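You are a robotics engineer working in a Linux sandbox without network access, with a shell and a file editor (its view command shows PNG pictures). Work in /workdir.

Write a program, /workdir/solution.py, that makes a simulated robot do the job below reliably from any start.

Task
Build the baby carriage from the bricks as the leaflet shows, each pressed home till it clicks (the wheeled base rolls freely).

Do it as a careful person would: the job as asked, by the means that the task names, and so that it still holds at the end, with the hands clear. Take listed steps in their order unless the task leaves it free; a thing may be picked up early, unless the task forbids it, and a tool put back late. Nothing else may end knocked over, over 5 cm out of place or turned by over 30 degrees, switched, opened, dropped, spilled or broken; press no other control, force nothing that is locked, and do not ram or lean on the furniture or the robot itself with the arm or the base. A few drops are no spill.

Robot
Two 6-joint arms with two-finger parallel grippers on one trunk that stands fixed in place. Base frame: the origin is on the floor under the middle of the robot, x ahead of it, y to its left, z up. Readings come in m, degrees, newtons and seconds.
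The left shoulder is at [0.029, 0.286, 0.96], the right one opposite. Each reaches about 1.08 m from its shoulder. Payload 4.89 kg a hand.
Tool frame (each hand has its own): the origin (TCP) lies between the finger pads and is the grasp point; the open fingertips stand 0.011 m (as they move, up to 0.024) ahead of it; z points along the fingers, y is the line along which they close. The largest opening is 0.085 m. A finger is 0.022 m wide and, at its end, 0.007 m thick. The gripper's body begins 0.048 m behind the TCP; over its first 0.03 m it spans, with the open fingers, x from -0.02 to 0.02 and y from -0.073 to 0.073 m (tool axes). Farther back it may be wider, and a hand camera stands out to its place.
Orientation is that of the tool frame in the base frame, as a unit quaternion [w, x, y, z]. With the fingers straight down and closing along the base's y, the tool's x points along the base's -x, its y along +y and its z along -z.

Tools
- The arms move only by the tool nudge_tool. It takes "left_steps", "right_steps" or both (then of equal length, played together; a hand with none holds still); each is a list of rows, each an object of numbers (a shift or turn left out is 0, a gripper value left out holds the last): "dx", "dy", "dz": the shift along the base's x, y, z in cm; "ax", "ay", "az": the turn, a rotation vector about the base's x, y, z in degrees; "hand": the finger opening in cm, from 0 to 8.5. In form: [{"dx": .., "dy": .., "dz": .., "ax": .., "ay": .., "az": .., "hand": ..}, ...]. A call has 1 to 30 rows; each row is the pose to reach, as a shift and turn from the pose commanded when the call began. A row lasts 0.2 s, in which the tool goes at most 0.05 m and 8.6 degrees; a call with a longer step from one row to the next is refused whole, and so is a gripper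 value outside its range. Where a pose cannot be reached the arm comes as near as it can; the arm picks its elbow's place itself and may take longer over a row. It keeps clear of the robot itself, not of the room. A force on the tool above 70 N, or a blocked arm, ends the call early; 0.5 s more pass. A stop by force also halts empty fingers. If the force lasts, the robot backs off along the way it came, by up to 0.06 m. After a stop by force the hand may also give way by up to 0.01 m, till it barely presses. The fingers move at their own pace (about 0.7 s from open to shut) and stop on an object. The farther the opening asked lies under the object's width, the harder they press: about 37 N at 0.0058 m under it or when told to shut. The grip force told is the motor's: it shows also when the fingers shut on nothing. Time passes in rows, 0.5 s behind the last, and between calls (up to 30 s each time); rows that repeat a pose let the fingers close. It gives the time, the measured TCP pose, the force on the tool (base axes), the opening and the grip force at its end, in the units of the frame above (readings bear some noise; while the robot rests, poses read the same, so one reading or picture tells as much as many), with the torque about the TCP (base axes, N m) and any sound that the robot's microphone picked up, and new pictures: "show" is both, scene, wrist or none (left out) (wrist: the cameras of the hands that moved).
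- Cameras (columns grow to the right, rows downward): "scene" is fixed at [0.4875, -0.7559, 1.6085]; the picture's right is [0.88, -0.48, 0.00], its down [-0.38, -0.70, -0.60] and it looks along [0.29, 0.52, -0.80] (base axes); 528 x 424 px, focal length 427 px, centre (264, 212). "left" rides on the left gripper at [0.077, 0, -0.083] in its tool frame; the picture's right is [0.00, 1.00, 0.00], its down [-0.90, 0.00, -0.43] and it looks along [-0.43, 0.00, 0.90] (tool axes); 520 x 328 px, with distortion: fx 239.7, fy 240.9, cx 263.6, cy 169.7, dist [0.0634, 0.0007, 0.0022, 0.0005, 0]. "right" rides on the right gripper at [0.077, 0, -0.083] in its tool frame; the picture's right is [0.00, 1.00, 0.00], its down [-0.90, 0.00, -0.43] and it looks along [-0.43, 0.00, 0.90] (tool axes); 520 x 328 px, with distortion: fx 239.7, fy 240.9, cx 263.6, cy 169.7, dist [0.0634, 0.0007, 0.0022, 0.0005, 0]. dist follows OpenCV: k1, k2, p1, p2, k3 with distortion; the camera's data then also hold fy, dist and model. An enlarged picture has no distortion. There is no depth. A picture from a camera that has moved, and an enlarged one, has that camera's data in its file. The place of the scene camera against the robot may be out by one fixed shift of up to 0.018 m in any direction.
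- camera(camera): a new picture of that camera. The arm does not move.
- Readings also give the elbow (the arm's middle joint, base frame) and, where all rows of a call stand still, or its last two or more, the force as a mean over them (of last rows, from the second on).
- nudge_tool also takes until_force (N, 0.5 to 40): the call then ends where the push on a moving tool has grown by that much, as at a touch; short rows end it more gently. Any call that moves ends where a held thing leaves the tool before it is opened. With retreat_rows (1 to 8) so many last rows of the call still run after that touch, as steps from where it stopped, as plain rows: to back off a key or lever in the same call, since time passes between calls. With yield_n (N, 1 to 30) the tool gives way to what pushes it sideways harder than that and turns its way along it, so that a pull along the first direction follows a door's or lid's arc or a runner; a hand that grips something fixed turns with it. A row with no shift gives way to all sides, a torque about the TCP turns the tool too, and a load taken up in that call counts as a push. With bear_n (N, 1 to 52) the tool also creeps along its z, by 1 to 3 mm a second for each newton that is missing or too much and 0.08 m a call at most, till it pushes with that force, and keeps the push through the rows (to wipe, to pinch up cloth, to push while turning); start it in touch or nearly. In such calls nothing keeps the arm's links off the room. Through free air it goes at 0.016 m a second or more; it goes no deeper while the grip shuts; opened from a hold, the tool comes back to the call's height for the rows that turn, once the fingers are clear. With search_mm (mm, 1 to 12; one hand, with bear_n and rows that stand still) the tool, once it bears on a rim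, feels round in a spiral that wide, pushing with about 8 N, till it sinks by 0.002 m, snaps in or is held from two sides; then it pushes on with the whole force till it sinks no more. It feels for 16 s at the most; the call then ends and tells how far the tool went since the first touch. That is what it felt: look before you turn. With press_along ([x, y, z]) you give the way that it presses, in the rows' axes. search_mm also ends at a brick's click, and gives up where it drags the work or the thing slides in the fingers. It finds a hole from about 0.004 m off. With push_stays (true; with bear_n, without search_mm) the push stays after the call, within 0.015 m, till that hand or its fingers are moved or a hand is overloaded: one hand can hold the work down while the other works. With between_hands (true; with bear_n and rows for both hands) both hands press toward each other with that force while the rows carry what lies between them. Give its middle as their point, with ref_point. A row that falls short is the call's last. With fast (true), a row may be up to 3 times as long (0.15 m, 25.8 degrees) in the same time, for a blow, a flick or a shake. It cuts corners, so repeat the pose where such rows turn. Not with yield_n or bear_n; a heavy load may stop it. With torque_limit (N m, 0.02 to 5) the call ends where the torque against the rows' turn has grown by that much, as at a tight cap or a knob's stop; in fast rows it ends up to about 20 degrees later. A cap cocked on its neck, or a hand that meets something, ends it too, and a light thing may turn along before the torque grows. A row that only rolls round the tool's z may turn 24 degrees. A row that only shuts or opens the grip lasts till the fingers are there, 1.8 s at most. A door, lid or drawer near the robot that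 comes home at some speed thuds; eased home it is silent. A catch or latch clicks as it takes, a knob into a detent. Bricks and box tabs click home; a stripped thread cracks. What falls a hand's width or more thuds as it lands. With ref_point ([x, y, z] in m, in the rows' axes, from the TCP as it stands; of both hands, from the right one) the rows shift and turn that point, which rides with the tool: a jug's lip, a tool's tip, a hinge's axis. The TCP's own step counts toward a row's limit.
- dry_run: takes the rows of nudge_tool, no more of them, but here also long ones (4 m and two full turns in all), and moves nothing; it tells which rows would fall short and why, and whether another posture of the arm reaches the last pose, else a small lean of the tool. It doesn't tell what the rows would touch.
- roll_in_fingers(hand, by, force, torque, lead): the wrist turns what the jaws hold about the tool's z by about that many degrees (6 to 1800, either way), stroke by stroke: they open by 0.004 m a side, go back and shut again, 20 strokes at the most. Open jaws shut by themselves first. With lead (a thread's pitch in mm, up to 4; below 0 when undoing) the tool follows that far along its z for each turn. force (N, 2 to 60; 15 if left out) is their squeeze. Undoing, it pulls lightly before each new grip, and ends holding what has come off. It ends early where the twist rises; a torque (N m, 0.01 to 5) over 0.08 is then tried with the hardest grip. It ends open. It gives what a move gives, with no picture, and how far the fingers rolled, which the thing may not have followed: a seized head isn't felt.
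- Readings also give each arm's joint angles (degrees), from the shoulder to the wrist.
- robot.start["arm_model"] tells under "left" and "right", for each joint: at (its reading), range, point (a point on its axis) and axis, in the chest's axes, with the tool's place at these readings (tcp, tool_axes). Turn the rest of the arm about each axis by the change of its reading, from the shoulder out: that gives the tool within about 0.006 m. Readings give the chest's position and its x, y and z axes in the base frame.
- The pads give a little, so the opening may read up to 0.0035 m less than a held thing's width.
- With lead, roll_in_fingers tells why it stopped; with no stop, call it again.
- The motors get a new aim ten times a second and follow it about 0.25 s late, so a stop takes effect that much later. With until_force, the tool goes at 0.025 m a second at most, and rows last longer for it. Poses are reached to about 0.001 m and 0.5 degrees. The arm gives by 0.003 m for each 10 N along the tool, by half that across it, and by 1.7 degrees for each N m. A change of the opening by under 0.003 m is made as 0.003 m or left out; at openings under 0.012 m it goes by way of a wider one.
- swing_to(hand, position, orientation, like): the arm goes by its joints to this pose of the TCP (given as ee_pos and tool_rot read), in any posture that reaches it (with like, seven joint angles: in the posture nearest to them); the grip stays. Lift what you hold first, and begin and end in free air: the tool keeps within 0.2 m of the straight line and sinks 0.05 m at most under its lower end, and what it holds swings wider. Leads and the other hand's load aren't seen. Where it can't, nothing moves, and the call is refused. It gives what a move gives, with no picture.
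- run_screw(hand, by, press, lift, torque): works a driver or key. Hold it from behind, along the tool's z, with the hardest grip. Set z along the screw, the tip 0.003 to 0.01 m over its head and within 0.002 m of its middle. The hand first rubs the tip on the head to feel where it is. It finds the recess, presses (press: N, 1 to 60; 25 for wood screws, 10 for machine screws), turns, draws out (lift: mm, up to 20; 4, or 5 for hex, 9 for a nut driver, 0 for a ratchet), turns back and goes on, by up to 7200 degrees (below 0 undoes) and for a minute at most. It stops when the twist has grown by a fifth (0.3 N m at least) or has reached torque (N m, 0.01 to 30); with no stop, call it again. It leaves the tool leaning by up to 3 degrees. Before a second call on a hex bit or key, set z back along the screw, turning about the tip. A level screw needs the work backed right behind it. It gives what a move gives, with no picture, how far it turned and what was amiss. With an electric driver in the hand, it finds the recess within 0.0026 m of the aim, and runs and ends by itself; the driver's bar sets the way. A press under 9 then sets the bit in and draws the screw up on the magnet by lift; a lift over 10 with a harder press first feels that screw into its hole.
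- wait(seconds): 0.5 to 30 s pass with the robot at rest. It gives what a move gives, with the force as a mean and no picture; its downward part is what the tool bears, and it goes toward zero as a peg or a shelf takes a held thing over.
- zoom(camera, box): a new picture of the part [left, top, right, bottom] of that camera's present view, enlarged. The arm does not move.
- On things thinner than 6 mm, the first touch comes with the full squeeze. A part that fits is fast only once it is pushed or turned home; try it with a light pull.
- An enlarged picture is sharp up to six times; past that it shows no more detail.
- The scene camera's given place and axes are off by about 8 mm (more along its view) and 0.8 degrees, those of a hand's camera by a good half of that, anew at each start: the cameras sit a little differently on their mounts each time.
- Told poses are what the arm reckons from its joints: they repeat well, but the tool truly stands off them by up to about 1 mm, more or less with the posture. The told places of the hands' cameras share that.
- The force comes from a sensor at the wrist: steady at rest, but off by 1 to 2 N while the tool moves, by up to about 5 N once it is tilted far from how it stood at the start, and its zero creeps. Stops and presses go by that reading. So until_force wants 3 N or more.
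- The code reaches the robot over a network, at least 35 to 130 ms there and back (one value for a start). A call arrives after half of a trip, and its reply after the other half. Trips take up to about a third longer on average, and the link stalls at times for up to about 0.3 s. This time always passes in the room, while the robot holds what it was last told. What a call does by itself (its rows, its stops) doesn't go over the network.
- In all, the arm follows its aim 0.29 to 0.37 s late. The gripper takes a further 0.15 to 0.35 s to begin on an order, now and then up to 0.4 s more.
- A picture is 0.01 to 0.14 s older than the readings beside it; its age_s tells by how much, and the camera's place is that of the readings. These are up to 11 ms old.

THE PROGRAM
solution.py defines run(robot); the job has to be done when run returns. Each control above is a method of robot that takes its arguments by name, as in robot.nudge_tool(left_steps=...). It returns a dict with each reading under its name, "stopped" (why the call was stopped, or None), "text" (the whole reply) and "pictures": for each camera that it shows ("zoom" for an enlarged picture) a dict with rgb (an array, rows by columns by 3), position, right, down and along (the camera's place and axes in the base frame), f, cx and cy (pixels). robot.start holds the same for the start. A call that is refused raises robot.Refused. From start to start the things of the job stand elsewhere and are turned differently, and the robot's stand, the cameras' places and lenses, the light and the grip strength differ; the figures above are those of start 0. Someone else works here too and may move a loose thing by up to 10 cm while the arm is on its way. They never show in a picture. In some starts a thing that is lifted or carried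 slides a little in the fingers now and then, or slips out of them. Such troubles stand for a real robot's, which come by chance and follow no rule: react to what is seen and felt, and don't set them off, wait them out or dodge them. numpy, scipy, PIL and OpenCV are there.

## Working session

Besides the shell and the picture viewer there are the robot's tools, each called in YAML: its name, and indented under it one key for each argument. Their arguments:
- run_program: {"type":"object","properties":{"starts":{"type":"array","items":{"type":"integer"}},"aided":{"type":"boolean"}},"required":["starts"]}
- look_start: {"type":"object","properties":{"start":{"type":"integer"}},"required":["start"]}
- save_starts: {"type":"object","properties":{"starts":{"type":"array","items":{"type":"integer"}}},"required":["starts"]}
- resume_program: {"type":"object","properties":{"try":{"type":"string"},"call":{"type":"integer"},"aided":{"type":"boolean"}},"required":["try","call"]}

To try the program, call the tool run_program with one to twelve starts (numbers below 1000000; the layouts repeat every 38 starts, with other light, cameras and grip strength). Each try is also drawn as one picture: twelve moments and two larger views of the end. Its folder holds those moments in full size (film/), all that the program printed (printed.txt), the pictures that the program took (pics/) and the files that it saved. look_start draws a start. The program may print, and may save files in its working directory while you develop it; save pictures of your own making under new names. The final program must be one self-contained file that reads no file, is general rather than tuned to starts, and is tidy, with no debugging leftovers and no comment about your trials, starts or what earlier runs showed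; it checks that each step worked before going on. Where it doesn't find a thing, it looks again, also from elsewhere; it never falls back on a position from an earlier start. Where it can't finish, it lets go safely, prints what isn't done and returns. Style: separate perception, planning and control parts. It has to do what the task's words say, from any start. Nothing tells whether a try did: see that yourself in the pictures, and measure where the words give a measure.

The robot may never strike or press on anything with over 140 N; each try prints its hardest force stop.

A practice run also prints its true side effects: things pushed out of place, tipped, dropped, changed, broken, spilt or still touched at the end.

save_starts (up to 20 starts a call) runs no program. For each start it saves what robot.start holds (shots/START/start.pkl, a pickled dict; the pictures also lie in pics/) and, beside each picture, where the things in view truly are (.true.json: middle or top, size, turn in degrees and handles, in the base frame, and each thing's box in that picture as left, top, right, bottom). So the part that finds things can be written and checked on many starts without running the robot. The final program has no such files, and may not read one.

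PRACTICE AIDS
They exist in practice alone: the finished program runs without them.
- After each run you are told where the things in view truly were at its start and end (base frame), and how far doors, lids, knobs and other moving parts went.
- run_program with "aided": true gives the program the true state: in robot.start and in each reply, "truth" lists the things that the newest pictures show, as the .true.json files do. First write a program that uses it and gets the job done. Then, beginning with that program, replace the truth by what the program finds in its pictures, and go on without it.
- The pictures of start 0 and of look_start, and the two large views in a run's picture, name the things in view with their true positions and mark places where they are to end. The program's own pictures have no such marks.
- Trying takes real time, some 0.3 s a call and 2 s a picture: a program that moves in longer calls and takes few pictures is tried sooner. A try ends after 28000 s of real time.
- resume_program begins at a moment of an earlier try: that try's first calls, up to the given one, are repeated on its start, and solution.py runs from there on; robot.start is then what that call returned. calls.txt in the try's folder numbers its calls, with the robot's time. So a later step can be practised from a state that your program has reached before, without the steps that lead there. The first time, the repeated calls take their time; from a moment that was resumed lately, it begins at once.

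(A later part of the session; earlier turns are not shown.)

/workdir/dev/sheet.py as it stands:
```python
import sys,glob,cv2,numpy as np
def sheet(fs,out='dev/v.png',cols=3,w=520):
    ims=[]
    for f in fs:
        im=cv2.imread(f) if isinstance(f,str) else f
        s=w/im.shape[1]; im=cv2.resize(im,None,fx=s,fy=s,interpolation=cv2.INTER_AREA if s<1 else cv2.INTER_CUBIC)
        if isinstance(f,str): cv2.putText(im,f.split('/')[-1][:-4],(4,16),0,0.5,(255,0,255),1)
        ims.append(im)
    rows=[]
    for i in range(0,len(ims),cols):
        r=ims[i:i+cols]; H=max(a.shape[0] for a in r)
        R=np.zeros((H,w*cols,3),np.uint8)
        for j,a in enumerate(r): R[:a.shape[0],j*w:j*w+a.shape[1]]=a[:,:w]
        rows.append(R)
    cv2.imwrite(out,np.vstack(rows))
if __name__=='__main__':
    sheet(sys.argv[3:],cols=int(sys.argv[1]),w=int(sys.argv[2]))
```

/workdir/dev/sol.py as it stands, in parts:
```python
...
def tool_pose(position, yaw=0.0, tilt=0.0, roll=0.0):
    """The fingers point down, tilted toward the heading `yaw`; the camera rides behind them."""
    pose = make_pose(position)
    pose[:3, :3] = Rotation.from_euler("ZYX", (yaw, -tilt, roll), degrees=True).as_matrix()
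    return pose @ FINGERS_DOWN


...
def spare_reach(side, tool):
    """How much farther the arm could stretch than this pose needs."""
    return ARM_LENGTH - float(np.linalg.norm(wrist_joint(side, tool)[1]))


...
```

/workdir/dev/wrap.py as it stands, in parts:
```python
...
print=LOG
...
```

View /workdir/runs/032_start124/film.png

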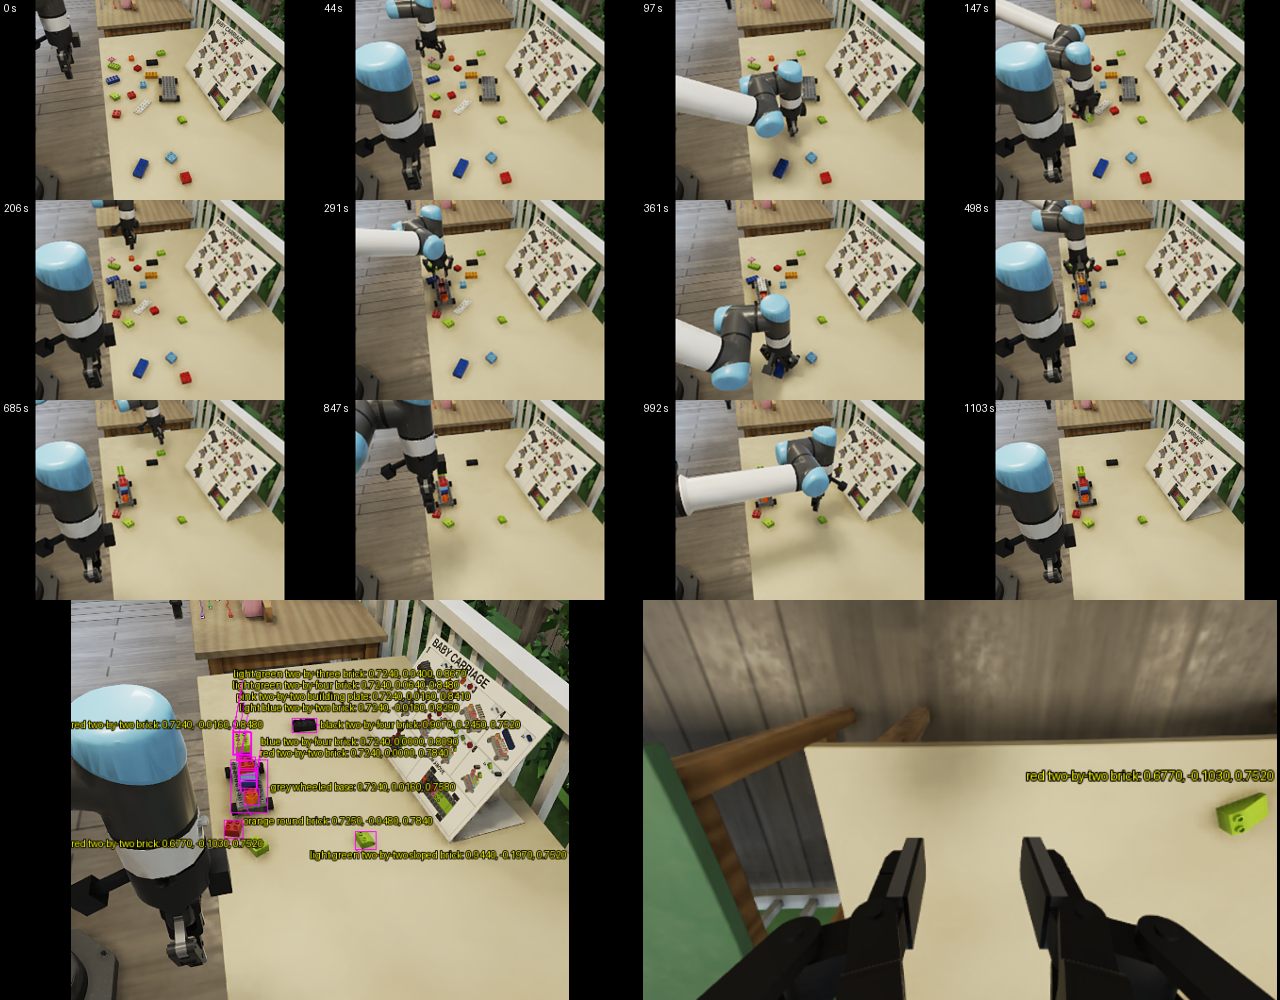

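```bash
cd /workdir; grep -n "#51[6-9] \|#52[0-9] \|#53[0-9] \|#54[0-5] " runs/032_start124/moves.txt | cut -c1-250; sed -n 520,546p runs/032_start124/calls.txt | tr '\n' ';'
```

```text
411: 749.6 #516 l 2 [0.  0.  3.5 0.  0.  0. ]  [0.7247, 0.0405, 0.9209] F [0.7, 0.5, -0.6] w 0.0416 0.0 
412: 754.0 #518 l 16 [-10.44  46.     7.87   0.37  -0.61 -90.32]  [0.6204, 0.5009, 1.0] F [0.4, 0.3, -0.1] w 0.0416 0.0 
413: 758.1 #519 r 16 [ 31.97  30.19 -15.39  -0.    -0.    11.97   8.5 ]  [0.9393, -0.1983, 0.8457] F [-0.2, -0.1, -0.2] w 0.0848 0.0 
414: 760.0 #521 r 1 [0.   0.   0.   0.   0.   0.   4.55]  [0.9393, -0.1983, 0.8457] F [-0.3, -0.4, -0.2] w 0.046 0.0 
415: 761.1 #522 r 2 [ 0.03  0.02 -4.    0.   -0.   -0.12]  [0.9394, -0.1982, 0.8062] F [0.6, -0.6, -0.1] w 0.046 0.0 
416: 763.2 #523 r 2 [ 0.  -0.  -3.5  0.  -0.   0. ] {'until_force': 6.0} [0.9392, -0.1984, 0.7708] F [0.2, 0.3, -0.4] w 0.046 0.0 
417: 765.3 #524 r 1 [0. 0. 0. 0. 0. 0. 0.]  [0.9392, -0.1983, 0.771] F [0.1, -0.4, 0.0] w 0.0315 24.1 
418: 766.2 #525 r 1 [0. 0. 0. 0. 0. 0. 0.]  [0.9392, -0.1983, 0.771] F [0.0, -0.3, -0.3] w 0.0315 23.3 
419: 767.3 #526 r 2 [ 0.  0.  4.  0. -0.  0.]  [0.9399, -0.1981, 0.8113] F [0.4, -0.6, -0.2] w 0.0315 23.8 
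420: 769.0 #527 r 22 [-25.06  25.6   11.55  -0.     0.    72.38]  [0.9371, -0.1987, 0.916] F [0.1, 0.0, 0.0] w 0.0315 24.2 ['right hand out of reach, approached as far as the arm can: row 4 (row 4: joint 3 at its end (1 is at the shoul']
421: 772.1 #528 r 12 [-3.55 -0.25  2.54  1.76 -9.3  -6.54]  [0.9016, -0.201, 0.9417] F [-0.1, -0.4, -0.7] w 0.0315 23.7 
422: 774.9 #530 r 8 [  3.75   0.33 -13.54  -1.78   9.64   6.54]  [0.9393, -0.1976, 0.8057] F [0.7, -0.3, -0.2] w 0.0315 23.7 
423: 777.0 #532 r 2 [-0.04 -0.01 -3.13  0.17 -0.21 -1.17] {'until_force': 6.0} [0.9392, -0.1977, 0.775] F [0.5, 0.1, -0.3] w 0.0315 24.1 
424: 779.4 #533 r 17 [ 0.   0.  -1.6  0.  -0.  -0. ] {'until_force': 4.0} [0.9392, -0.1977, 0.7712] F [0.1, -0.1, 0.7] w 0.0315 23.8 ['stopped in row 9 (right hand): the force on the tool changed by as much as was asked; the commanded pose now l']
425: 780.7 #534 r 1 [0.   0.   0.   0.   0.   0.   4.15]  [0.9392, -0.1977, 0.7713] F [0.0, -0.4, 0.4] w 0.0416 0.0 
426: 781.8 #535 r 2 [0.  0.  3.5 0.  0.  0. ]  [0.9396, -0.1976, 0.8058] F [0.3, -0.3, -0.8] w 0.0416 0.0 
427: 783.5 #536 r 2 [0.13 0.03 3.98 0.04 0.46 0.73 8.5 ]  [0.94, -0.1975, 0.8455] F [0.0, -0.2, -0.7] w 0.0848 0.0 
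428: 785.4 #538 r 1 [0.   0.   0.   0.   0.   0.   4.55]  [0.94, -0.1975, 0.8455] F [0.4, -0.3, -0.6] w 0.046 0.1 
429: 786.5 #539 r 2 [ 0.05  0.   -4.    0.   -0.   -0.13]  [0.9411, -0.1976, 0.8055] F [0.2, -0.1, -0.6] w 0.046 0.1 
430: 788.6 #540 r 2 [ 0.  -0.  -3.5  0.  -0.   0. ] {'until_force': 6.0} [0.9409, -0.1978, 0.771] F [0.5, -0.1, -0.2] w 0.046 0.1 
431: 790.8 #541 r 1 [0. 0. 0. 0. 0. 0. 0.]  [0.9409, -0.1978, 0.7711] F [0.6, 0.0, 2.0] w 0.0315 24.1 
432: 791.6 #542 r 1 [0. 0. 0. 0. 0. 0. 0.]  [0.9409, -0.1978, 0.7711] F [0.8, -0.1, 1.8] w 0.0315 24.1 
433: 792.8 #543 r 2 [ 0.  0.  4.  0. -0.  0.]  [0.9405, -0.1977, 0.81] F [0.2, -0.1, -0.7] w 0.0315 23.9 
434: 794.4 #544 r 22 [-25.1   25.6   11.55  -0.     0.    72.5 ]  [0.9382, -0.1984, 0.9065] F [0.6, -0.6, -0.4] w 0.0315 23.9 ['right hand out of reach, approached as far as the arm can: row 4 (row 4: joint 3 at its end (1 is at the shoul']
435: 797.6 #545 r 12 [-3.61 -0.28  3.49  1.65 -9.65 -6.32]  [0.9025, -0.2006, 0.9413] F [0.3, 0.0, 0.1] w 0.0315 24.2 
520 758.1 s zoom;521 760.0 s nudge_tool;522 761.1 s nudge_tool;523 763.2 s nudge_tool;524 765.3 s nudge_tool;525 766.2 s nudge_tool;526 767.3 s nudge_tool;527 769.0 s nudge_tool;528 772.1 s nudge_tool;529 772.4 s zoom;530 774.9 s nudge_tool;531 775.0 s zoom;532 777.0 s nudge_tool;533 779.4 s nudge_tool;534 780.7 s nudge_tool;535 781.8 s nudge_tool;536 783.5 s nudge_tool;537 783.6 s zoom;538 785.4 s nudge_tool;539 786.5 s nudge_tool;540 788.6 s nudge_tool;541 790.8 s nudge_tool;542 791.6 s nudge_tool;543 792.8 s nudge_tool;544 794.4 s nudge_tool;545 797.6 s nudge_tool;546 797.6 s zoom;
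```

```bash
cd /workdir; grep -l "out of reach" runs/0[1-3]*/moves.txt | tr '\n' ' '; echo; grep -h "out of reach" runs/02*/moves.txt | cut -c1-260 | head -20; cd dev; python3 - <<'EOF'
from util import *
for p in ((0.9371,-0.1987,0.916),(0.9382,-0.1984,0.9065),(0.9399,-0.1981,0.8113)): print(spare_reach('right',tool_pose(p)))
EOF
cat /workdir/runs/02[2-9]*/moves.txt /workdir/runs/03*/moves.txt | grep -o "\['.*" | sed 's/[0-9]\+/N/g; s/left/H/g; s/right/H/g' | sort | uniq -c | sort -rn | cut -c1-220 | head -30
```

```text
runs/018_start48/moves.txt runs/021_start74/moves.txt runs/032_start124/moves.txt 
 721.8 #397 l 2 [ 0.  0.  3. -0. -0.  0.]  [0.7642, 0.1718, 0.8631] F [-3.7, -0.2, 4.4] w 0.0852 0.1 ["left hand out of reach, approached as far as the arm can: row 1 (row 1: the arm would meet the robot's body; s", 'stops so far: 1, the hardest at 245 N']
-0.0019045448337248194
-0.0007811870095451035
0.01406017824881467
    306 ['heard: click', 'stopped in row N (H hand): the force on the tool changed by as much as was asked; the commanded pose now l']
    251 ['heard: click', 'stopped in row N (H hand): the force on the tool changed by as much as was asked; the commanded pose now ']
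    216 ['stopped in row N (H hand): the force on the tool changed by as much as was asked; the commanded pose now l']
    134 ['stopped in row N (H hand): the force on the tool changed by as much as was asked; the commanded pose now li']
    106 ['heard: click']
     88 ['stopped in row N (H hand): the force on the tool changed by as much as was asked; the commanded pose now ']
     12 ['stopped in row N (H hand): the held thing H the tool; the commanded pose is now the measured one']
     10 ['H hand out of reach, approached as far as the arm can: row N (row N: joint N at its end (N is at the shoul']
      4 ['heard: thud']
      3 ['heard: pop']
      3 ['heard: click', 'stopped in row N (H hand): the force on the tool changed by as much as was asked; the commanded pose now li']
      2 ['heard: thud', 'stopped in row N (H hand): the held thing H the tool; the commanded pose is now the measured one']
      1 ['heard: pop, click']
      1 ['heard: click, click']
      1 ['heard: click, click', 'stopped in row N (H hand): the force on the tool changed by as much as was asked; the commanded pose now l']
```

```bash
cd /workdir && cat src/f_plan.py
```

```text
# =============================================================================
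# Planning: grips, places and routes
# =============================================================================

CLUTTER_HEIGHT = BRICK_HEIGHT + STUD_HEIGHT
LOOK_DISTANCE = 75 * MM
PLACING_MARGIN = 25 * MM
STEEP_TILTS = np.arange(-60, 61, 7.5)
USUAL_TABLE_HEIGHT = 0.74  # only where the cameras begin to look; the table is then measured and felt
# The turn, tilt and distance of each look at the brick that a camera is checked on.
CALIBRATION_VIEWS = ((-110, 0, 0.18), (-60, 0, 0.30), (-20, 25, 0.18), (0, -12, 0.19),
                     (20, 20, 0.32), (60, 0, 0.26), (110, 0, 0.18))


class Scene:
    """What is known of the table and the things on it."""

    def __init__(self):
        self.table = USUAL_TABLE_HEIGHT
        self.leaflet = None
        self.base = None
        self.built = []
        self.loose = []  # the parts that stand upright on the table
        self.strays = []  # the parts that are known to lie otherwise
        self.ground = None

    def still_to_build(self):
        return [slot for slot in LEAFLET_STEPS if slot not in self.built]

    def missing(self):
        """The kinds of which the table should hold more than have been found; the base comes before all."""
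        wanted, found = [slot.kind for slot in self.still_to_build()], [part.kind for part in self.loose]
        short = [kind for kind in dict.fromkeys(wanted) if found.count(kind) < wanted.count(kind)]
        return [BASE] if self.base is None else short

    def set_table(self, height):
        self.table = height
        for pose in [part.pose for part in self.loose + self.members()[:1]]:
            pose[2, 3] = height

    def mark_ground(self):
        """Takes the stretch that the parts lie on as safe table to work on."""
        corners = [box.corners() for part in self.loose + self.members() for box in part.boxes]
        self.ground = ConvexHull(np.vstack(corners)[:, :2]).equations

    def note(self, part):
        """Notes a part that stands upright on the table."""
        pose = level_pose(*part.pose[:2, 3], self.table, yaw_of(part.pose))
        if part.kind is BASE:
            self.base = pose
        else:
            self.loose.append(Part(part.kind, pose))

    def note_base(self, pose):
        """Notes where the base has been seen, if it has."""
        if pose is not None:
            self.note(Part(BASE, pose))

    def forget(self, part):
        self.loose = [other for other in self.loose if other is not part]
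        self.strays = [other for other in self.strays if other is not part]
        if part.kind is BASE:
            self.base = None

    def leaflet_boxes(self):
        return [] if self.leaflet is None else [LEAFLET_BOX.moved(self.leaflet)]

    def leaflet_screens(self):
        return [] if self.leaflet is None else [transform(self.leaflet, LEAFLET_CORNERS)]

    def members(self):
        """The base and the parts on it."""
        if self.base is None:
            return []
        return [Part(BASE, self.base)] + [Part(slot.kind, self.base @ slot.pose) for slot in self.built]

    def carriage(self):
        return [box for part in self.members() for box in part.boxes]

    def carriage_solids(self):
        return () if self.base is None else carriage_wireframe(tuple(self.built)).moved(self.base).solids

    def clutter(self, *without):
        """The boxes of everything but the carriage and these parts."""
        parts = [part for part in self.loose + self.strays if part not in without]
        return [box for part in parts for box in part.boxes] + self.leaflet_boxes()

    def obstacles(self, without=None):
        """The boxes of everything but one part."""
        return self.clutter(without) + ([] if without and without.kind is BASE else self.carriage())

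    def screens(self):
        """The corners of the things that may hide a loose part or be mistaken for one."""
        return [box.corners() for box in self.carriage()] + self.leaflet_screens()

    def beyond_ground(self, points):
        """How far these points go beyond the stretch of table that the parts were found on."""
        return float((points[:, :2] @ self.ground[:, :2].T + self.ground[:, 2]).max())

    def on_table(self, points):
        return self.beyond_ground(points) < 0


@dataclass(frozen=True)
class Grip:
    """A way to take a part: `hold` is the tool's pose in the part's frame."""
    side: str
    part: Part
    hold: np.ndarray
    width: float
    opening: float

    @property
    def tool(self):
        return self.part.pose @ self.hold

    def above(self, distance):
        """The tool pose from which the open fingers come down over the part."""
        across = self.tool[:3, 1]
        return shifted(self.tool, distance * unit((0, 0, 1) - across[2] * across))


def hold_of(kind, turn=0, offset=0.0, tilt=0, roll=0):
    """The tool's pose on an upright part, and the width between the pads."""
    width = kind.width if turn % 180 == 0 else kind.length
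    lean, side_lean = np.sin(np.radians((tilt, abs(roll))))
    tips = heading(turn) * (offset + 12 * MM * lean)
    tips[2] = kind.tip_height + 11 * MM * lean + (width / 2 + 8 * MM) * side_lean
    return backed_off(tool_pose(tips, turn, tilt, roll), fingertip(width)), width


@functools.cache
def placing_hold(slot):
    """The hold to press a part home: fingers beside the carriage, camera over its middle."""
    if slot.yaw:
        return hold_of(slot.kind)[0]
    return hold_of(slot.kind, 0 if slot.column > 5 else 180, -slot.inward)[0]


def placing_poses(base, slot):
    turns = (0, 180) if slot.yaw else (0,)
    return [base @ slot.pose @ level_pose(0, 0, 0, turn) @ placing_hold(slot) for turn in turns]


def approach_pose(side, base, slot):
    """A tool pose above and short of the slot, from which the camera sees the slot bare."""
    tools = [tool for tool in placing_poses(base, slot) if reaches(side, tool, 0)] or placing_poses(base, slot)
    tool = shifted(min(tools, key=lambda tool: abs(wrist_turn(side, tool))), (0, 0, CLUTTER_HEIGHT + 10 * MM))
    poses = [shifted(tool, -short * tool[:3, 0]) for short in (36 * MM, 18 * MM)]
    return next((pose for pose in poses if reaches(side, pose)), tool)


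def lined_up(kind, pose, goal):
    """Whether a part at this pose would sink onto the studs under the goal."""
    apart = transform(pose, kind.studs - (0, 0, kind.height)) - transform(goal, kind.studs - (0, 0, kind.height))
    return np.linalg.norm(apart[:, :2], axis=1).max() < 0.5 * MM and np.abs(apart[:, 2]).max() < 1 * MM


def pressing_force(slot):
    return min(max(22.0, 10.0 + 3.4 * studs_under(slot)), 34.0)


def thumb_pose(side, base, slot):
    """The pose in which the shut fingers touch the studs of the part in this slot."""
    top = transform(base @ slot.pose, slot.kind.studs.mean(0)) + (0, 0, STUD_HEIGHT + fingertip(0))
    top += np.sign(5 - slot.column) * slot.inward * base[:3, 0]
    tools = [tool_pose(top, yaw_of(base) + turn) for turn in (0, 180)]
    return min(tools, key=lambda tool: abs(wrist_turn(side, tool)))


def holds_well(slot, held, opening):
    """Whether a part that sits like this in the fingers can still be pressed into its slot."""
    tool = inverse(held.pose)
    tips = lowest([pad.moved(tool) for pad in hand_boxes(opening)[:2]])
    floor = -3.5 * MM if slot.bricks_below else STUD_HEIGHT - 0.5 * MM
    return floor < tips < slot.kind.height - 2 * MM and lean_of(tool) > 170


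def can_place(side, base, slot, margin):
    return any(reaches(side, backed_off(tool, 30 * MM), margin) for tool in placing_poses(base, slot))


def can_build(side, base, margin):
    outermost = (LEAFLET_STEPS[0], LEAFLET_STEPS[-4], *LEAFLET_STEPS[-3:])
    return all(can_place(side, base, slot, margin) for slot in outermost)


def near(boxes, point, distance):
    return [box for box in boxes
            if np.linalg.norm((box.pose[:3, 3] - point)[:2]) < distance + np.linalg.norm(box.half)]


def fitted_grip(side, part, hold, width, obstacles, room=1.5 * MM):
    """The grip with the widest opening that has room among the obstacles, or None."""
    tool = part.pose @ hold
    if not all(reaches(side, pose, 4 * MM + 2.5 * room) for pose in (tool, shifted(tool, (0, 0, 40 * MM)))):
        return None
    for play in (7 * MM, 4 * MM, 2 * MM):
        opening = min(width + 2 * play, FULL_OPENING)
        boxes = arm_boxes(side, tool, opening)
        if (clearance(boxes[:4], near(obstacles, tool[:3, 3], 0.08)) > room + play / 3
                and clearance(boxes[4:], obstacles) > room + 5 * MM):
            return Grip(side, part, hold, width, opening)
    return None


def placing_grips(side, part, slot, obstacles, room=1.5 * MM):
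    """The grips with which this arm could take the part and put it straight into the slot."""
    holds = [level_pose(0, 0, 0, turn) @ placing_hold(slot) for turn in range(0, 360, part.kind.symmetry)]
    grips = [fitted_grip(side, part, hold, part.kind.width, obstacles, room) for hold in holds]
    return [grip for grip in grips if grip]


def moving_grips(part, obstacles):
    """Grips that serve to carry the part elsewhere, the plainest first."""
    kind = part.kind
    turns = (0, 180) if kind.length > 70 * MM or kind.form == "slope" else (0, 90, 180, 270)
    slide = 30 * MM if kind is BASE else max(kind.length / 2 - 20 * MM, 0)
    offsets = sorted({0, -slide / 2, -slide, slide / 2}, key=abs)
    rolls = (0, -3, 3) if kind.height < BRICK_HEIGHT else (0, -6, 6)
    for roll, tilt, offset in itertools.product(rolls, (0, 12, 22, 32, 40), offsets):
        grips = [fitted_grip(side, part, *hold_of(kind, turn, offset, tilt, roll), obstacles)
                 for side in SIDES for turn in turns if offset == 0 or turn % 180 == 0]
        yield from sorted(filter(None, grips), key=grip_cost)


def grip_cost(grip):
    """Low for a roomy, narrow grip well within the arm's reach and the wrist's turn."""
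    return (grip.width / 0.1 - (grip.opening - grip.width) / 0.02 - min(spare_reach(grip.side, grip.tool), 0.1) / 0.1
            + abs(wrist_turn(grip.side, grip.tool)) / 300)


def plan_move(part, goals, scene):
    """A grip and the first of the goal poses to which it can bring the part, or None."""
    obstacles = scene.obstacles(without=part)
    for grip in itertools.islice(moving_grips(part, obstacles), 12):
        for goal in goals:
            if fitted_grip(grip.side, Part(part.kind, goal), grip.hold, grip.width, obstacles):
                return grip, goal
    return None


def inspection_pose(grip, scene):
    """A tool pose over the part, as near to the grip as may be, from which the camera has it in plain sight."""
    part, obstacles = grip.part, scene.obstacles(without=grip.part)
    yaw, tilt, _ = tool_angles(grip.tool)
    poses = [backed_off(grip.tool, LOOK_DISTANCE + 35 * MM * (part.kind is BASE))]
    poses += [viewing_pose(part.centre, yaw + turn, lean, distance) for distance in (0.19, 0.27)
              for lean in (0, tilt, 25) for turn in (0, 45, -45, 90, -90, 135, -135, 180)]
    solids = [box.planes() for box in obstacles if box.corners()[:, 2].max() > scene.table + 2 * CLUTTER_HEIGHT]
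    poses = (pose for pose in poses if reaches(grip.side, pose, 8 * MM)
             and clearance(arm_boxes(grip.side, pose, FULL_OPENING), obstacles) > 10 * MM)
    return next((pose for pose in poses
                 if hidden(part.corners, transform(pose, CAMERA_PLACE), solids).mean() < 0.1), None)


def overshadowed(scene, slot):
    """The loose parts that will be hard to get at once this slot is filled."""
    obstacles = [box.grown(6 * MM) for box in carriage_boxes(scene.base, scene.built + [slot])]
    return [part for part in scene.loose if flat_distance(part.pose, scene.base) < 0.2
            and part.kind in [later.kind for later in scene.still_to_build() if later is not slot]
            and not any(lean_of(grip.tool) > 167 for grip in itertools.islice(moving_grips(part, obstacles), 1))]


def slots_before(kind):
    """The slots that are filled before the last part of this kind is wanted."""
    return LEAFLET_STEPS[:max(index for index, slot in enumerate(LEAFLET_STEPS) if slot.kind is kind)]


def free_spots(part, scene, site, most=40):
    """Poses on the table, nearest first, from which the part can go straight onto a carriage at the site."""
    slot = LEAFLET_STEPS[len(slots_before(part.kind))]
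    sides = [side for side in SIDES if can_build(side, site, PLACING_MARGIN)] or list(SIDES)
    obstacles = scene.obstacles(without=part) + carriage_boxes(site, slots_before(part.kind))
    places = itertools.product(np.arange(0.6, 0.95, 0.02), span(0.7, 0.02))
    spots = []
    for x, y in sorted(places, key=lambda place: np.linalg.norm(place - part.centre[:2])):
        close = near(obstacles, np.array([x, y, 0]), 0.1)
        if not any(reaches(side, tool_pose((x, y, scene.table)), 40 * MM) for side in sides):
            continue
        for turn in (0, 30, -30, 60, -60, 90, -90, 135, -135, 180):
            spot = Part(part.kind, level_pose(x, y, scene.table, yaw_of(part.pose) + turn))
            if (scene.on_table(spot.corners) and clearance(spot.boxes, close) > 22 * MM
                    and any(placing_grips(side, spot, slot, obstacles, 8 * MM) for side in sides)):
                spots.append(spot.pose)
        if len(spots) >= most:
            break
    return spots


def off_the_table(side, tool, width, table):
    """Whether the fingers, shut on this width or open, and the rest of the arm keep off the table."""
    return all(lowest(boxes[:4]) > table + 0.9 * MM and lowest(boxes[4:]) > table + 9 * MM
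               for boxes in (arm_boxes(side, tool, opening) for opening in (width, min(width + 14 * MM, FULL_OPENING))))


def lean_left(part):
    """How far a part that is let go like this is from upright: it falls onto its underside or is best on its side."""
    lean, foot = lean_of(part.pose), part.corners[part.corners[:, 2].argmin()]
    falls_upright = lean < 40 or lean < 80 and (part.centre - foot)[:2] @ part.pose[:2, 2] < -2 * MM
    return lean if falls_upright else 85 + abs(lean - 90)


def attitudes(kind, hold, width):
    """The poses in which a part in this hold may be set down at the origin, the most upright first."""
    poses = []
    for pose in [np.eye(4)] + [tool_pose((0, 0, 0), 0, tilt) @ inverse(hold) for tilt in STEEP_TILTS]:
        hand = [box.moved(pose @ hold) for box in hand_boxes(width)]
        foot = lowest(Part(kind, pose).boxes)
        floor = min(foot, lowest(hand[:4]) - 1 * MM)
        if foot - floor < 6 * MM and lowest(hand[4:]) > floor + 9 * MM and (pose @ hold)[2, 2] < -0.4:
            poses.append(shifted(pose, -np.r_[transform(pose, kind.middle)[:2], floor]))
    return sorted(poses, key=lambda pose: lean_left(Part(kind, pose)))


def resting_places(grip, origin, scene):
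    """Poses on the table at which the hand can set down what it holds: its origin, then others near by."""
    part, obstacles = grip.part, scene.obstacles()

    def fits(pose, room):
        spot = Part(part.kind, pose)
        return (reaches(grip.side, pose @ grip.hold)
                and clearance(spot.boxes, near(obstacles, spot.centre, 0.15)) > room
                and off_the_table(grip.side, pose @ grip.hold, grip.width, scene.table - 0.3 * MM)
                and fitted_grip(grip.side, spot, grip.hold, grip.width, obstacles, room / 3))

    if stands(origin, scene.table) and fits(origin, 8 * MM):
        yield origin
    places = itertools.product(np.arange(0.6, 0.95, 0.04), span(0.7, 0.04))
    places = sorted(places, key=lambda place: np.linalg.norm(place - part.centre[:2]))
    for rest, room in itertools.product(attitudes(part.kind, grip.hold, grip.width), (30 * MM, 10 * MM)):
        yaw = tool_angles(grip.tool)[0] - tool_angles(rest @ grip.hold)[0]
        for x, y in places:
            poses = [level_pose(x, y, scene.table, yaw + turn) @ rest for turn in sorted(range(-150, 181, 30), key=abs)]
            yield from itertools.islice(
                (pose for pose in poses if scene.on_table(transform(pose, part.kind.corners)) and fits(pose, room)), 1)


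def stands(pose, table):
    """Whether a part at this pose stands upright on the table."""
    return lean_of(pose) < 3 and abs(pose[2, 3] - table) < 2 * MM


def pinches(part):
    """Tool poses, each with its width, whose fingertips meet across a part that may lie any way up."""
    kind, (lengthwise, crosswise, upward) = part.kind, part.pose[:3, :3].T
    if kind.form == "round" and abs(upward[2]) < 0.95:
        crosswise = unit(np.cross(upward, (0, 0, 1)))
    slide = np.clip(kind.length / 2 - PITCH, 0, 30 * MM)
    spans = [(lengthwise, kind.length, 0)]
    for offset in sorted({0, slide, -slide}):
        spans += [(crosswise, kind.width, offset), (upward, kind.height + STUD_HEIGHT, offset)]
    for (axis, width, offset), way, tilt in itertools.product(spans, (1, -1), STEEP_TILTS[::2]):
        if abs(axis[2]) < 0.6 and width < 70 * MM:
            x, y, z = way * axis
            tool = tool_pose(part.boxes[0].pose[:3, 3] + offset * lengthwise,
                             np.degrees(np.arctan2(-x, y)), 0, np.degrees(np.arcsin(z))) @ make_pose(turn=(0, -tilt, 0))
            yield backed_off(tool, fingertip(width) - 5 * MM), width


def bearing_area(grip):
    """How much of the pads' faces bears on the part from both sides."""
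    x, z = (axis.ravel() for axis in np.meshgrid(span(10 * MM, 1 * MM), fingertip(grip.width) - np.arange(1, 35) * MM))
    inside = [np.any([(transform(grip.hold, np.c_[x, np.full_like(x, y), z]) @ planes[:, :3].T < planes[:, 3]).all(1)
                      for planes in grip.part.kind.wireframe.solids], 0)
              for y in np.array([-1, 1]) * (grip.width / 2 - 1 * MM)]
    return np.all(inside, 0).sum() * MM ** 2


def righting_grips(part, obstacles, table):
    """Grips on a part that may lie any way up."""
    for (tool, width), side in itertools.product(pinches(part), SIDES):
        if not reaches(side, tool, 0):
            continue
        centred = Grip(side, part, inverse(part.pose) @ tool, width, width)
        tools = [centred.above(lift) for lift in np.arange(0, 15, 2) * MM]
        grips = (fitted_grip(side, part, inverse(part.pose) @ tool, width, obstacles)
                 for tool in tools if off_the_table(side, tool, width, table + 0.8 * MM))
        grip = next(filter(None, grips), None)
        if (grip and bearing_area(grip) > 55 * MM ** 2
                and clearance([box.moved(grip.tool) for box in hand_boxes(width)[4:]], part.boxes) > 3 * MM):
            yield grip


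def righting_cost(grip):
    """Low for a firm and easy grip with which the part can be set down nearly upright."""
    kind = grip.part.kind
    lean = min((lean_left(Part(kind, pose)) for pose in attitudes(kind, grip.hold, grip.width)), default=180)
    tilt = 180 - lean_of(grip.tool)
    return max(lean, 10) + 0.2 * tilt + 5 * grip_cost(grip) - min(bearing_area(grip) / MM ** 2, 250) / 25


def easy_to_take(part, obstacles, table):
    obstacles = [box.grown(5 * MM) for box in obstacles]
    grips = moving_grips(part, obstacles) if stands(part.pose, table) else righting_grips(part, obstacles, table)
    return any(lean_of(grip.tool) > 155 and spare_reach(grip.side, grip.tool) > 25 * MM for grip in grips)


def fingertip_poses(part):
    """Each arm's tool poses in which its shut fingers touch the top of the part, the most upright first."""
    top = part.corners[part.corners[:, 2] > part.corners[:, 2].max() - 1.5 * MM].mean(0)
    for tilt, turn, side in itertools.product((0, 15, 30, 40), (0, 30, -30, 60, -60, 90, -90), SIDES):
        tool = tool_pose(top, arm_plane(side, top)[0] + turn, tilt)
        yield side, backed_off(shifted(tool, -11 * MM * np.sign(tilt) * tool[:3, 0]), fingertip(0))


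def plan_drag(part, scene):
    """An arm, its pose with the shut fingers on the part, and a shift that makes the part easy to take, or None."""
    obstacles = scene.obstacles(without=part)
    room = min(clearance(part.boxes, obstacles) - 1 * MM, 3 * MM)
    touches = [(side, tool) for side, tool in fingertip_poses(part)
               if reaches(side, shifted(tool, (0, 0, 30 * MM)), 8 * MM)]
    for distance, way in itertools.product((0.03, 0.06, 0.09, 0.13), range(0, 360, 20)):
        path = [share * distance * heading(way) for share in np.linspace(0.1, 1, 10)]
        places = [Part(part.kind, shifted(part.pose, shift)) for shift in path]
        if not (scene.beyond_ground(places[-1].centre[None]) <= max(scene.beyond_ground(part.centre[None]), 0)
                and all(clearance(place.boxes, near(obstacles, place.centre, 0.1)) > room for place in places)
                and easy_to_take(places[-1], obstacles, scene.table)):
            continue
        for side, tool in touches:
            if all(reaches(side, pose, 8 * MM) and clearance(arm_boxes(side, pose, 0), obstacles) > 4 * MM
                   for pose in [tool] + [shifted(tool, shift) for shift in path]):
                return side, tool, path[-1]
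    return None


def carriage_grips(scene):
    """Grips on the carriage, those nearest to its middle first."""
    members = scene.members()
    for member in sorted(members, key=lambda member: flat_distance(member.pose, scene.base)):
        rest = [box for other in members if other is not member for box in other.boxes]
        yield from itertools.islice(moving_grips(member, scene.clutter() + rest), 3)


def plan_shift(scene, serves):
    """A grip on the carriage and the nearest pose that `serves` and that it can be slid to, or None."""
    grips, clutter = list(itertools.islice(carriage_grips(scene), 9)), scene.clutter()
    room = min(clearance(scene.carriage(), clutter) - 0.5 * MM, 6 * MM)

    def free(pose):
        return clearance(carriage_boxes(pose, scene.built), near(clutter, pose[:3, 3], 0.12)) > room

    for distance, turn, way in itertools.product((0.03, 0.06, 0.09, 0.12), (0, 25, -25), range(0, 360, 30)):
        path = [level_pose(*scene.base[:3, 3] + share * distance * heading(yaw_of(scene.base) + way),
                           yaw_of(scene.base) + share * turn) for share in np.linspace(0.1, 1, 10)]
        goal = path[-1]
        if (scene.on_table(transform(goal, WHEELS))
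                and any(can_build(side, goal, PLACING_MARGIN + 5 * MM) for side in SIDES)
                and all(map(free, path)) and serves(goal)):
            for grip in grips:
                member = Part(grip.part.kind, goal @ inverse(scene.base) @ grip.part.pose)
                if fitted_grip(grip.side, member, grip.hold, grip.width, clutter):
                    return grip, goal
    return None


def overview_pose(side, point):
    """A tool pose with a wide view of the table about this point."""
    yaw = arm_plane(side, point)[0]
    poses = [viewing_pose(point, yaw, tilt, 0.3) for tilt in (0, 10, 20, 30, 40)]
    return next((pose for pose in poses if reaches(side, pose)), poses[-1])


def poses_round(side, point, scene):
    """Tool poses from which the camera sees a point from different sides."""
    poses, solids = [], [box.planes() for box in scene.leaflet_boxes()]
    for turn in (0, 70, -70, 135, -135, 30, -30):
        yaw = arm_plane(side, point)[0] + turn
        choices = (viewing_pose(point, yaw, tilt, distance)
                   for tilt in (12, 0, 25, -12, 40) for distance in (0.21, 0.26, 0.32))
        poses += itertools.islice((pose for pose in choices if reaches(side, pose)
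                                   and not hidden(point[None], transform(pose, CAMERA_PLACE), solids)[0]
                                   and clearance(arm_boxes(side, pose, FULL_OPENING), scene.obstacles()) > 25 * MM), 1)
    return sorted(poses[:5], key=lambda pose: wrist_turn(side, pose))


def in_the_way(site, scene):
    """The loose parts that lie too near a base at this site."""
    boxes = carriage_boxes(site, ())
    return [part for part in scene.loose
            if flat_distance(part.pose, site) < 0.17 and clearance(part.boxes, boxes) < 14 * MM]


def site_cost(site, scene, takers):
    """About how many extra moves it takes to build at this site.  `takers` holds each part's arms."""
    sides = {side for side in SIDES if can_build(side, site, PLACING_MARGIN + 15 * MM)}
    if not sides:
        return np.inf
    blocking = in_the_way(site, scene) if site is not scene.base else []
    local = np.abs(transform(inverse(site), [part.centre for part in scene.loose]))
    overshadowed = (local[:, 0] < 0.11) & (local[:, 1] < 0.075)
    moves = sum(1.0 if part in blocking or not takers[part] & sides else 0.5 * shaded
                for part, shaded in zip(scene.loose, overshadowed))
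    return moves + (2 - len(sides)) + (site is not scene.base) * (1 + 2 * flat_distance(site, scene.base))


def good_sites(scene):
    """Poses for the base to be built on, the best first; its present pose is among them if it will do."""
    takers = {part: {side for side in SIDES if reaches(side, tool_pose(part.centre))} for part in scene.loose}
    sites = [level_pose(x, y, scene.table, yaw) for x in np.arange(0.64, 0.86, 0.02) for y in span(0.24, 0.02)
             for yaw in range(30, 151, 15)]
    sites = [site for site in sites if scene.on_table(transform(site, WHEELS))] + [scene.base]
    costs = [site_cost(site, scene, takers) for site in sites]
    for index in np.argsort(costs)[:np.isfinite(costs).sum()]:
        if sites[index] is scene.base or clearance(carriage_boxes(sites[index], ()), scene.leaflet_boxes()) > 0.06:
            yield sites[index]


def calibration_poses(side, mark):
    """Tool poses that show one part from many sides and distances."""
    yaw = arm_plane(side, mark.centre)[0]
    poses = [viewing_pose(mark.centre, yaw + turn, tilt, distance) for turn, tilt, distance in CALIBRATION_VIEWS]
    return [pose for pose in poses if reaches(side, pose)]


def touch_spot(side, scene):
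    """A bare place on the table for this arm to feel, as a tool pose at the table's height."""
    obstacles = scene.obstacles()
    places = [np.array([x, SIDES[side] * y, scene.table]) for x in np.arange(0.66, 0.86, 0.02)
              for y in np.arange(-0.04, 0.4, 0.02)]
    tools = [tool for tool in map(tool_pose, places) if scene.on_table(tool[None, :3, 3]) and reaches(side, tool, 0.05)]
    return max(tools, default=None, key=lambda tool: clearance(
        arm_boxes(side, backed_off(tool, fingertip(0)), 20 * MM)[:6], obstacles))


def route(side, start, goal, opening, load, scene):
    """Waypoints that take the tool up, across and down to the goal, clear of everything, or None.

    `load` is the list of boxes, in the tool frame, of what the hand holds.
    """
    obstacles = scene.obstacles()
    depth = max(pose[2, 3] - lowest([box.moved(pose) for box in hand_boxes(opening) + load])
                for pose in [start] + between(side, start, goal, 2.0, 20.0))
    floor = scene.table + CLUTTER_HEIGHT + 12 * MM + depth

    def clear(first, second):
        return all(spare_reach(side, tool) > 4 * MM
                   and clearance(arm_boxes(side, tool, opening) + [box.moved(tool) for box in load],
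                                 near(obstacles, tool[:3, 3], 0.45)) > 8 * MM
                   for tool in between(side, first, second, 20 * MM, 10.0))

    for rise, pull in sorted(itertools.product(np.arange(0, 0.25, 0.03), (0, 0.06, 0.12)), key=sum):
        ends = [shifted(pose, (0, 0, max(floor + rise - pose[2, 3], 0))) for pose in (start, goal)]
        inward = [shifted(straightened(pose), -pull * heading(arm_plane(side, pose[:3, 3])[0])) for pose in ends]
        waypoints = [ends[0], *inward, ends[1]]
        if all(clear(first, second) for first, second in zip(waypoints, waypoints[1:])):
            return waypoints + [goal]
    return None
```

```bash
cd /workdir && cat src/g_arm.py && cat dev/ed.py && cat dev/build.py
```

```text
# =============================================================================
# Control: one arm
# =============================================================================

ROWS_PER_CALL = 22
STRIDE = 30 * MM


class Trouble(Exception):
    """A step did not work out; it may after a fresh look."""


# A picture that no fit can make sense of counts as trouble, too.
SETBACKS = (Trouble, ValueError, IndexError, cv2.error)


class Arm:
    """One arm with its hand and camera.  `aim` is the commanded pose, `pose` the measured one."""

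    def __init__(self, robot, side):
        self.robot, self.side = robot, side
        self.lens = robot.start["pictures"][side]
        self.mount = np.eye(4)
        self.clicks = 0
        self._read(robot.start)
        self.aim = self.pose

    def _read(self, reply):
        w, x, y, z = reply[self.side + "_tool_rot"]
        self.pose = make_pose(reply[self.side + "_ee_pos"], Rotation.from_quat((x, y, z, w)).as_rotvec(degrees=True))
        self.opening = reply[self.side + "_gripper_width"]
        self.force = np.array(reply[self.side + "_contact_force"])
        self.stopped = reply["stopped"]
        self.clicks += "click" in str(reply.get("heard"))

    @property
    def empty(self):
        """Whether the fingers have shut on nothing or have just lost what they held."""
        return self.opening < 3 * MM or "left the tool" in (self.stopped or "")

    def _call(self, control, **arguments):
        try:
            return control(**arguments)
        except self.robot.Refused as refusal:
            raise Trouble(f"the robot refused: {refusal}") from refusal

    def _row(self, pose, opening):
        values = np.r_[100 * (pose[:3, 3] - self.aim[:3, 3]), turn_of(pose @ inverse(self.aim))]
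        row = dict(zip(("dx", "dy", "dz", "ax", "ay", "az"), values.tolist()))
        return row if opening is None else {**row, "hand": 100 * float(opening)}

    def _aim_after(self, rows):
        """The pose that the robot holds as commanded once it has played these rows, or some of them."""
        def off(pose):
            return np.linalg.norm(pose[:3, 3] - self.pose[:3, 3])

        if not self.stopped:
            return self.pose if off(rows[-1]) > 2 * MM and np.linalg.norm(self.force) < 2.5 else rows[-1]
        if "row's line" not in self.stopped:
            return self.pose
        return min((pose for start, end in zip([self.aim] + rows, rows)
                    for pose in between(self.side, start, end, 0.2 * MM)), key=off)

    def play(self, poses, opening=None, **options):
        """Runs through these poses, one a row.  Tells whether it got to the end."""
        for first in range(0, len(poses), ROWS_PER_CALL):
            batch = poses[first:first + ROWS_PER_CALL]
            rows = [self._row(pose, opening) for pose in batch]
            self._read(self._call(self.robot.nudge_tool, **{self.side + "_steps": rows}, **options))
            self.aim = self._aim_after(batch)
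            if self.stopped:
                return False
        return True

    def follow(self, waypoints, opening=None, stride=STRIDE, **options):
        """Goes straight from waypoint to waypoint, pausing at each so as not to cut the corner."""
        poses = [self.aim]
        for goal in waypoints:
            if not np.allclose(goal, poses[-1], atol=1e-5):
                poses += between(self.side, poses[-1], goal, stride) + [goal, goal]
        return self.play(poses[1:-2] or poses, opening, **options)

    def rise(self, height, **options):
        return self.follow([shifted(self.aim, (0, 0, height))], **options)

    def sink(self, depth, force, stride=1 * MM):
        """Lowers the tool till it pushes with this force; tells whether it came to that."""
        return not self.rise(-depth, stride=stride, until_force=force)

    def set_fingers(self, opening):
        for _ in range(2):
            self.play([self.aim], opening)
            if abs(self.opening - opening) < 1.5 * MM:
                return

    def zoom(self, box):
        reply = self._call(self.robot.zoom, camera=self.side, box=[int(edge) for edge in box])
        return View(reply["pictures"]["zoom"], self.pose, self.opening, self.mount)

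    def look(self, points, least_width=130):
        """An enlarged picture that takes in these points."""
        local = transform(inverse(self.pose @ CAMERA), points)
        pixels = (self.lens["cx"], self.lens["cy"]) + self.lens["f"] * local[:, :2] / np.maximum(local[:, 2:], 0.02)
        size = np.array(self.lens["rgb"].shape[1::-1])
        low, high = np.clip(pixels.min(0), 0, size), np.clip(pixels.max(0), 0, size)
        half = size / 2 * min(1.0, max(((high - low) / size).max(), least_width / size[0]))
        middle = np.clip((low + high) / 2, half, size - half)
        return self.zoom(np.r_[middle - half, middle + half])
def sub(p,a,b,n=1):
    s=open(p).read(); assert s.count(a)>=1,(p,a); open(p,'w').write(s.replace(a,b) if n==0 else s.replace(a,b,n))
def between(p,a,b,new):
    s=open(p).read(); i=s.index(a); j=s.index(b,i) if b else len(s); open(p,'w').write(s[:i]+new+s[j:])
A,B,C,D,E_,F,G,H=['/workdir/src/'+n for n in 'a_head.py b_model.py c_fit.py d_find.py e_reach.py f_plan.py g_arm.py h_job.py'.split()]
import glob,sys
src=''.join(open(f).read() for f in sorted(glob.glob('/workdir/src/*.py')))
src=src.rstrip('\n')+'\n'
open('/workdir/dev/sol.py','w').write(src)
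if len(sys.argv)>1:
    extra=''.join('\n\n'+open(f).read() for f in sys.argv[1:] if f!='final')
    open('/workdir/solution.py','w').write(src+extra)
```

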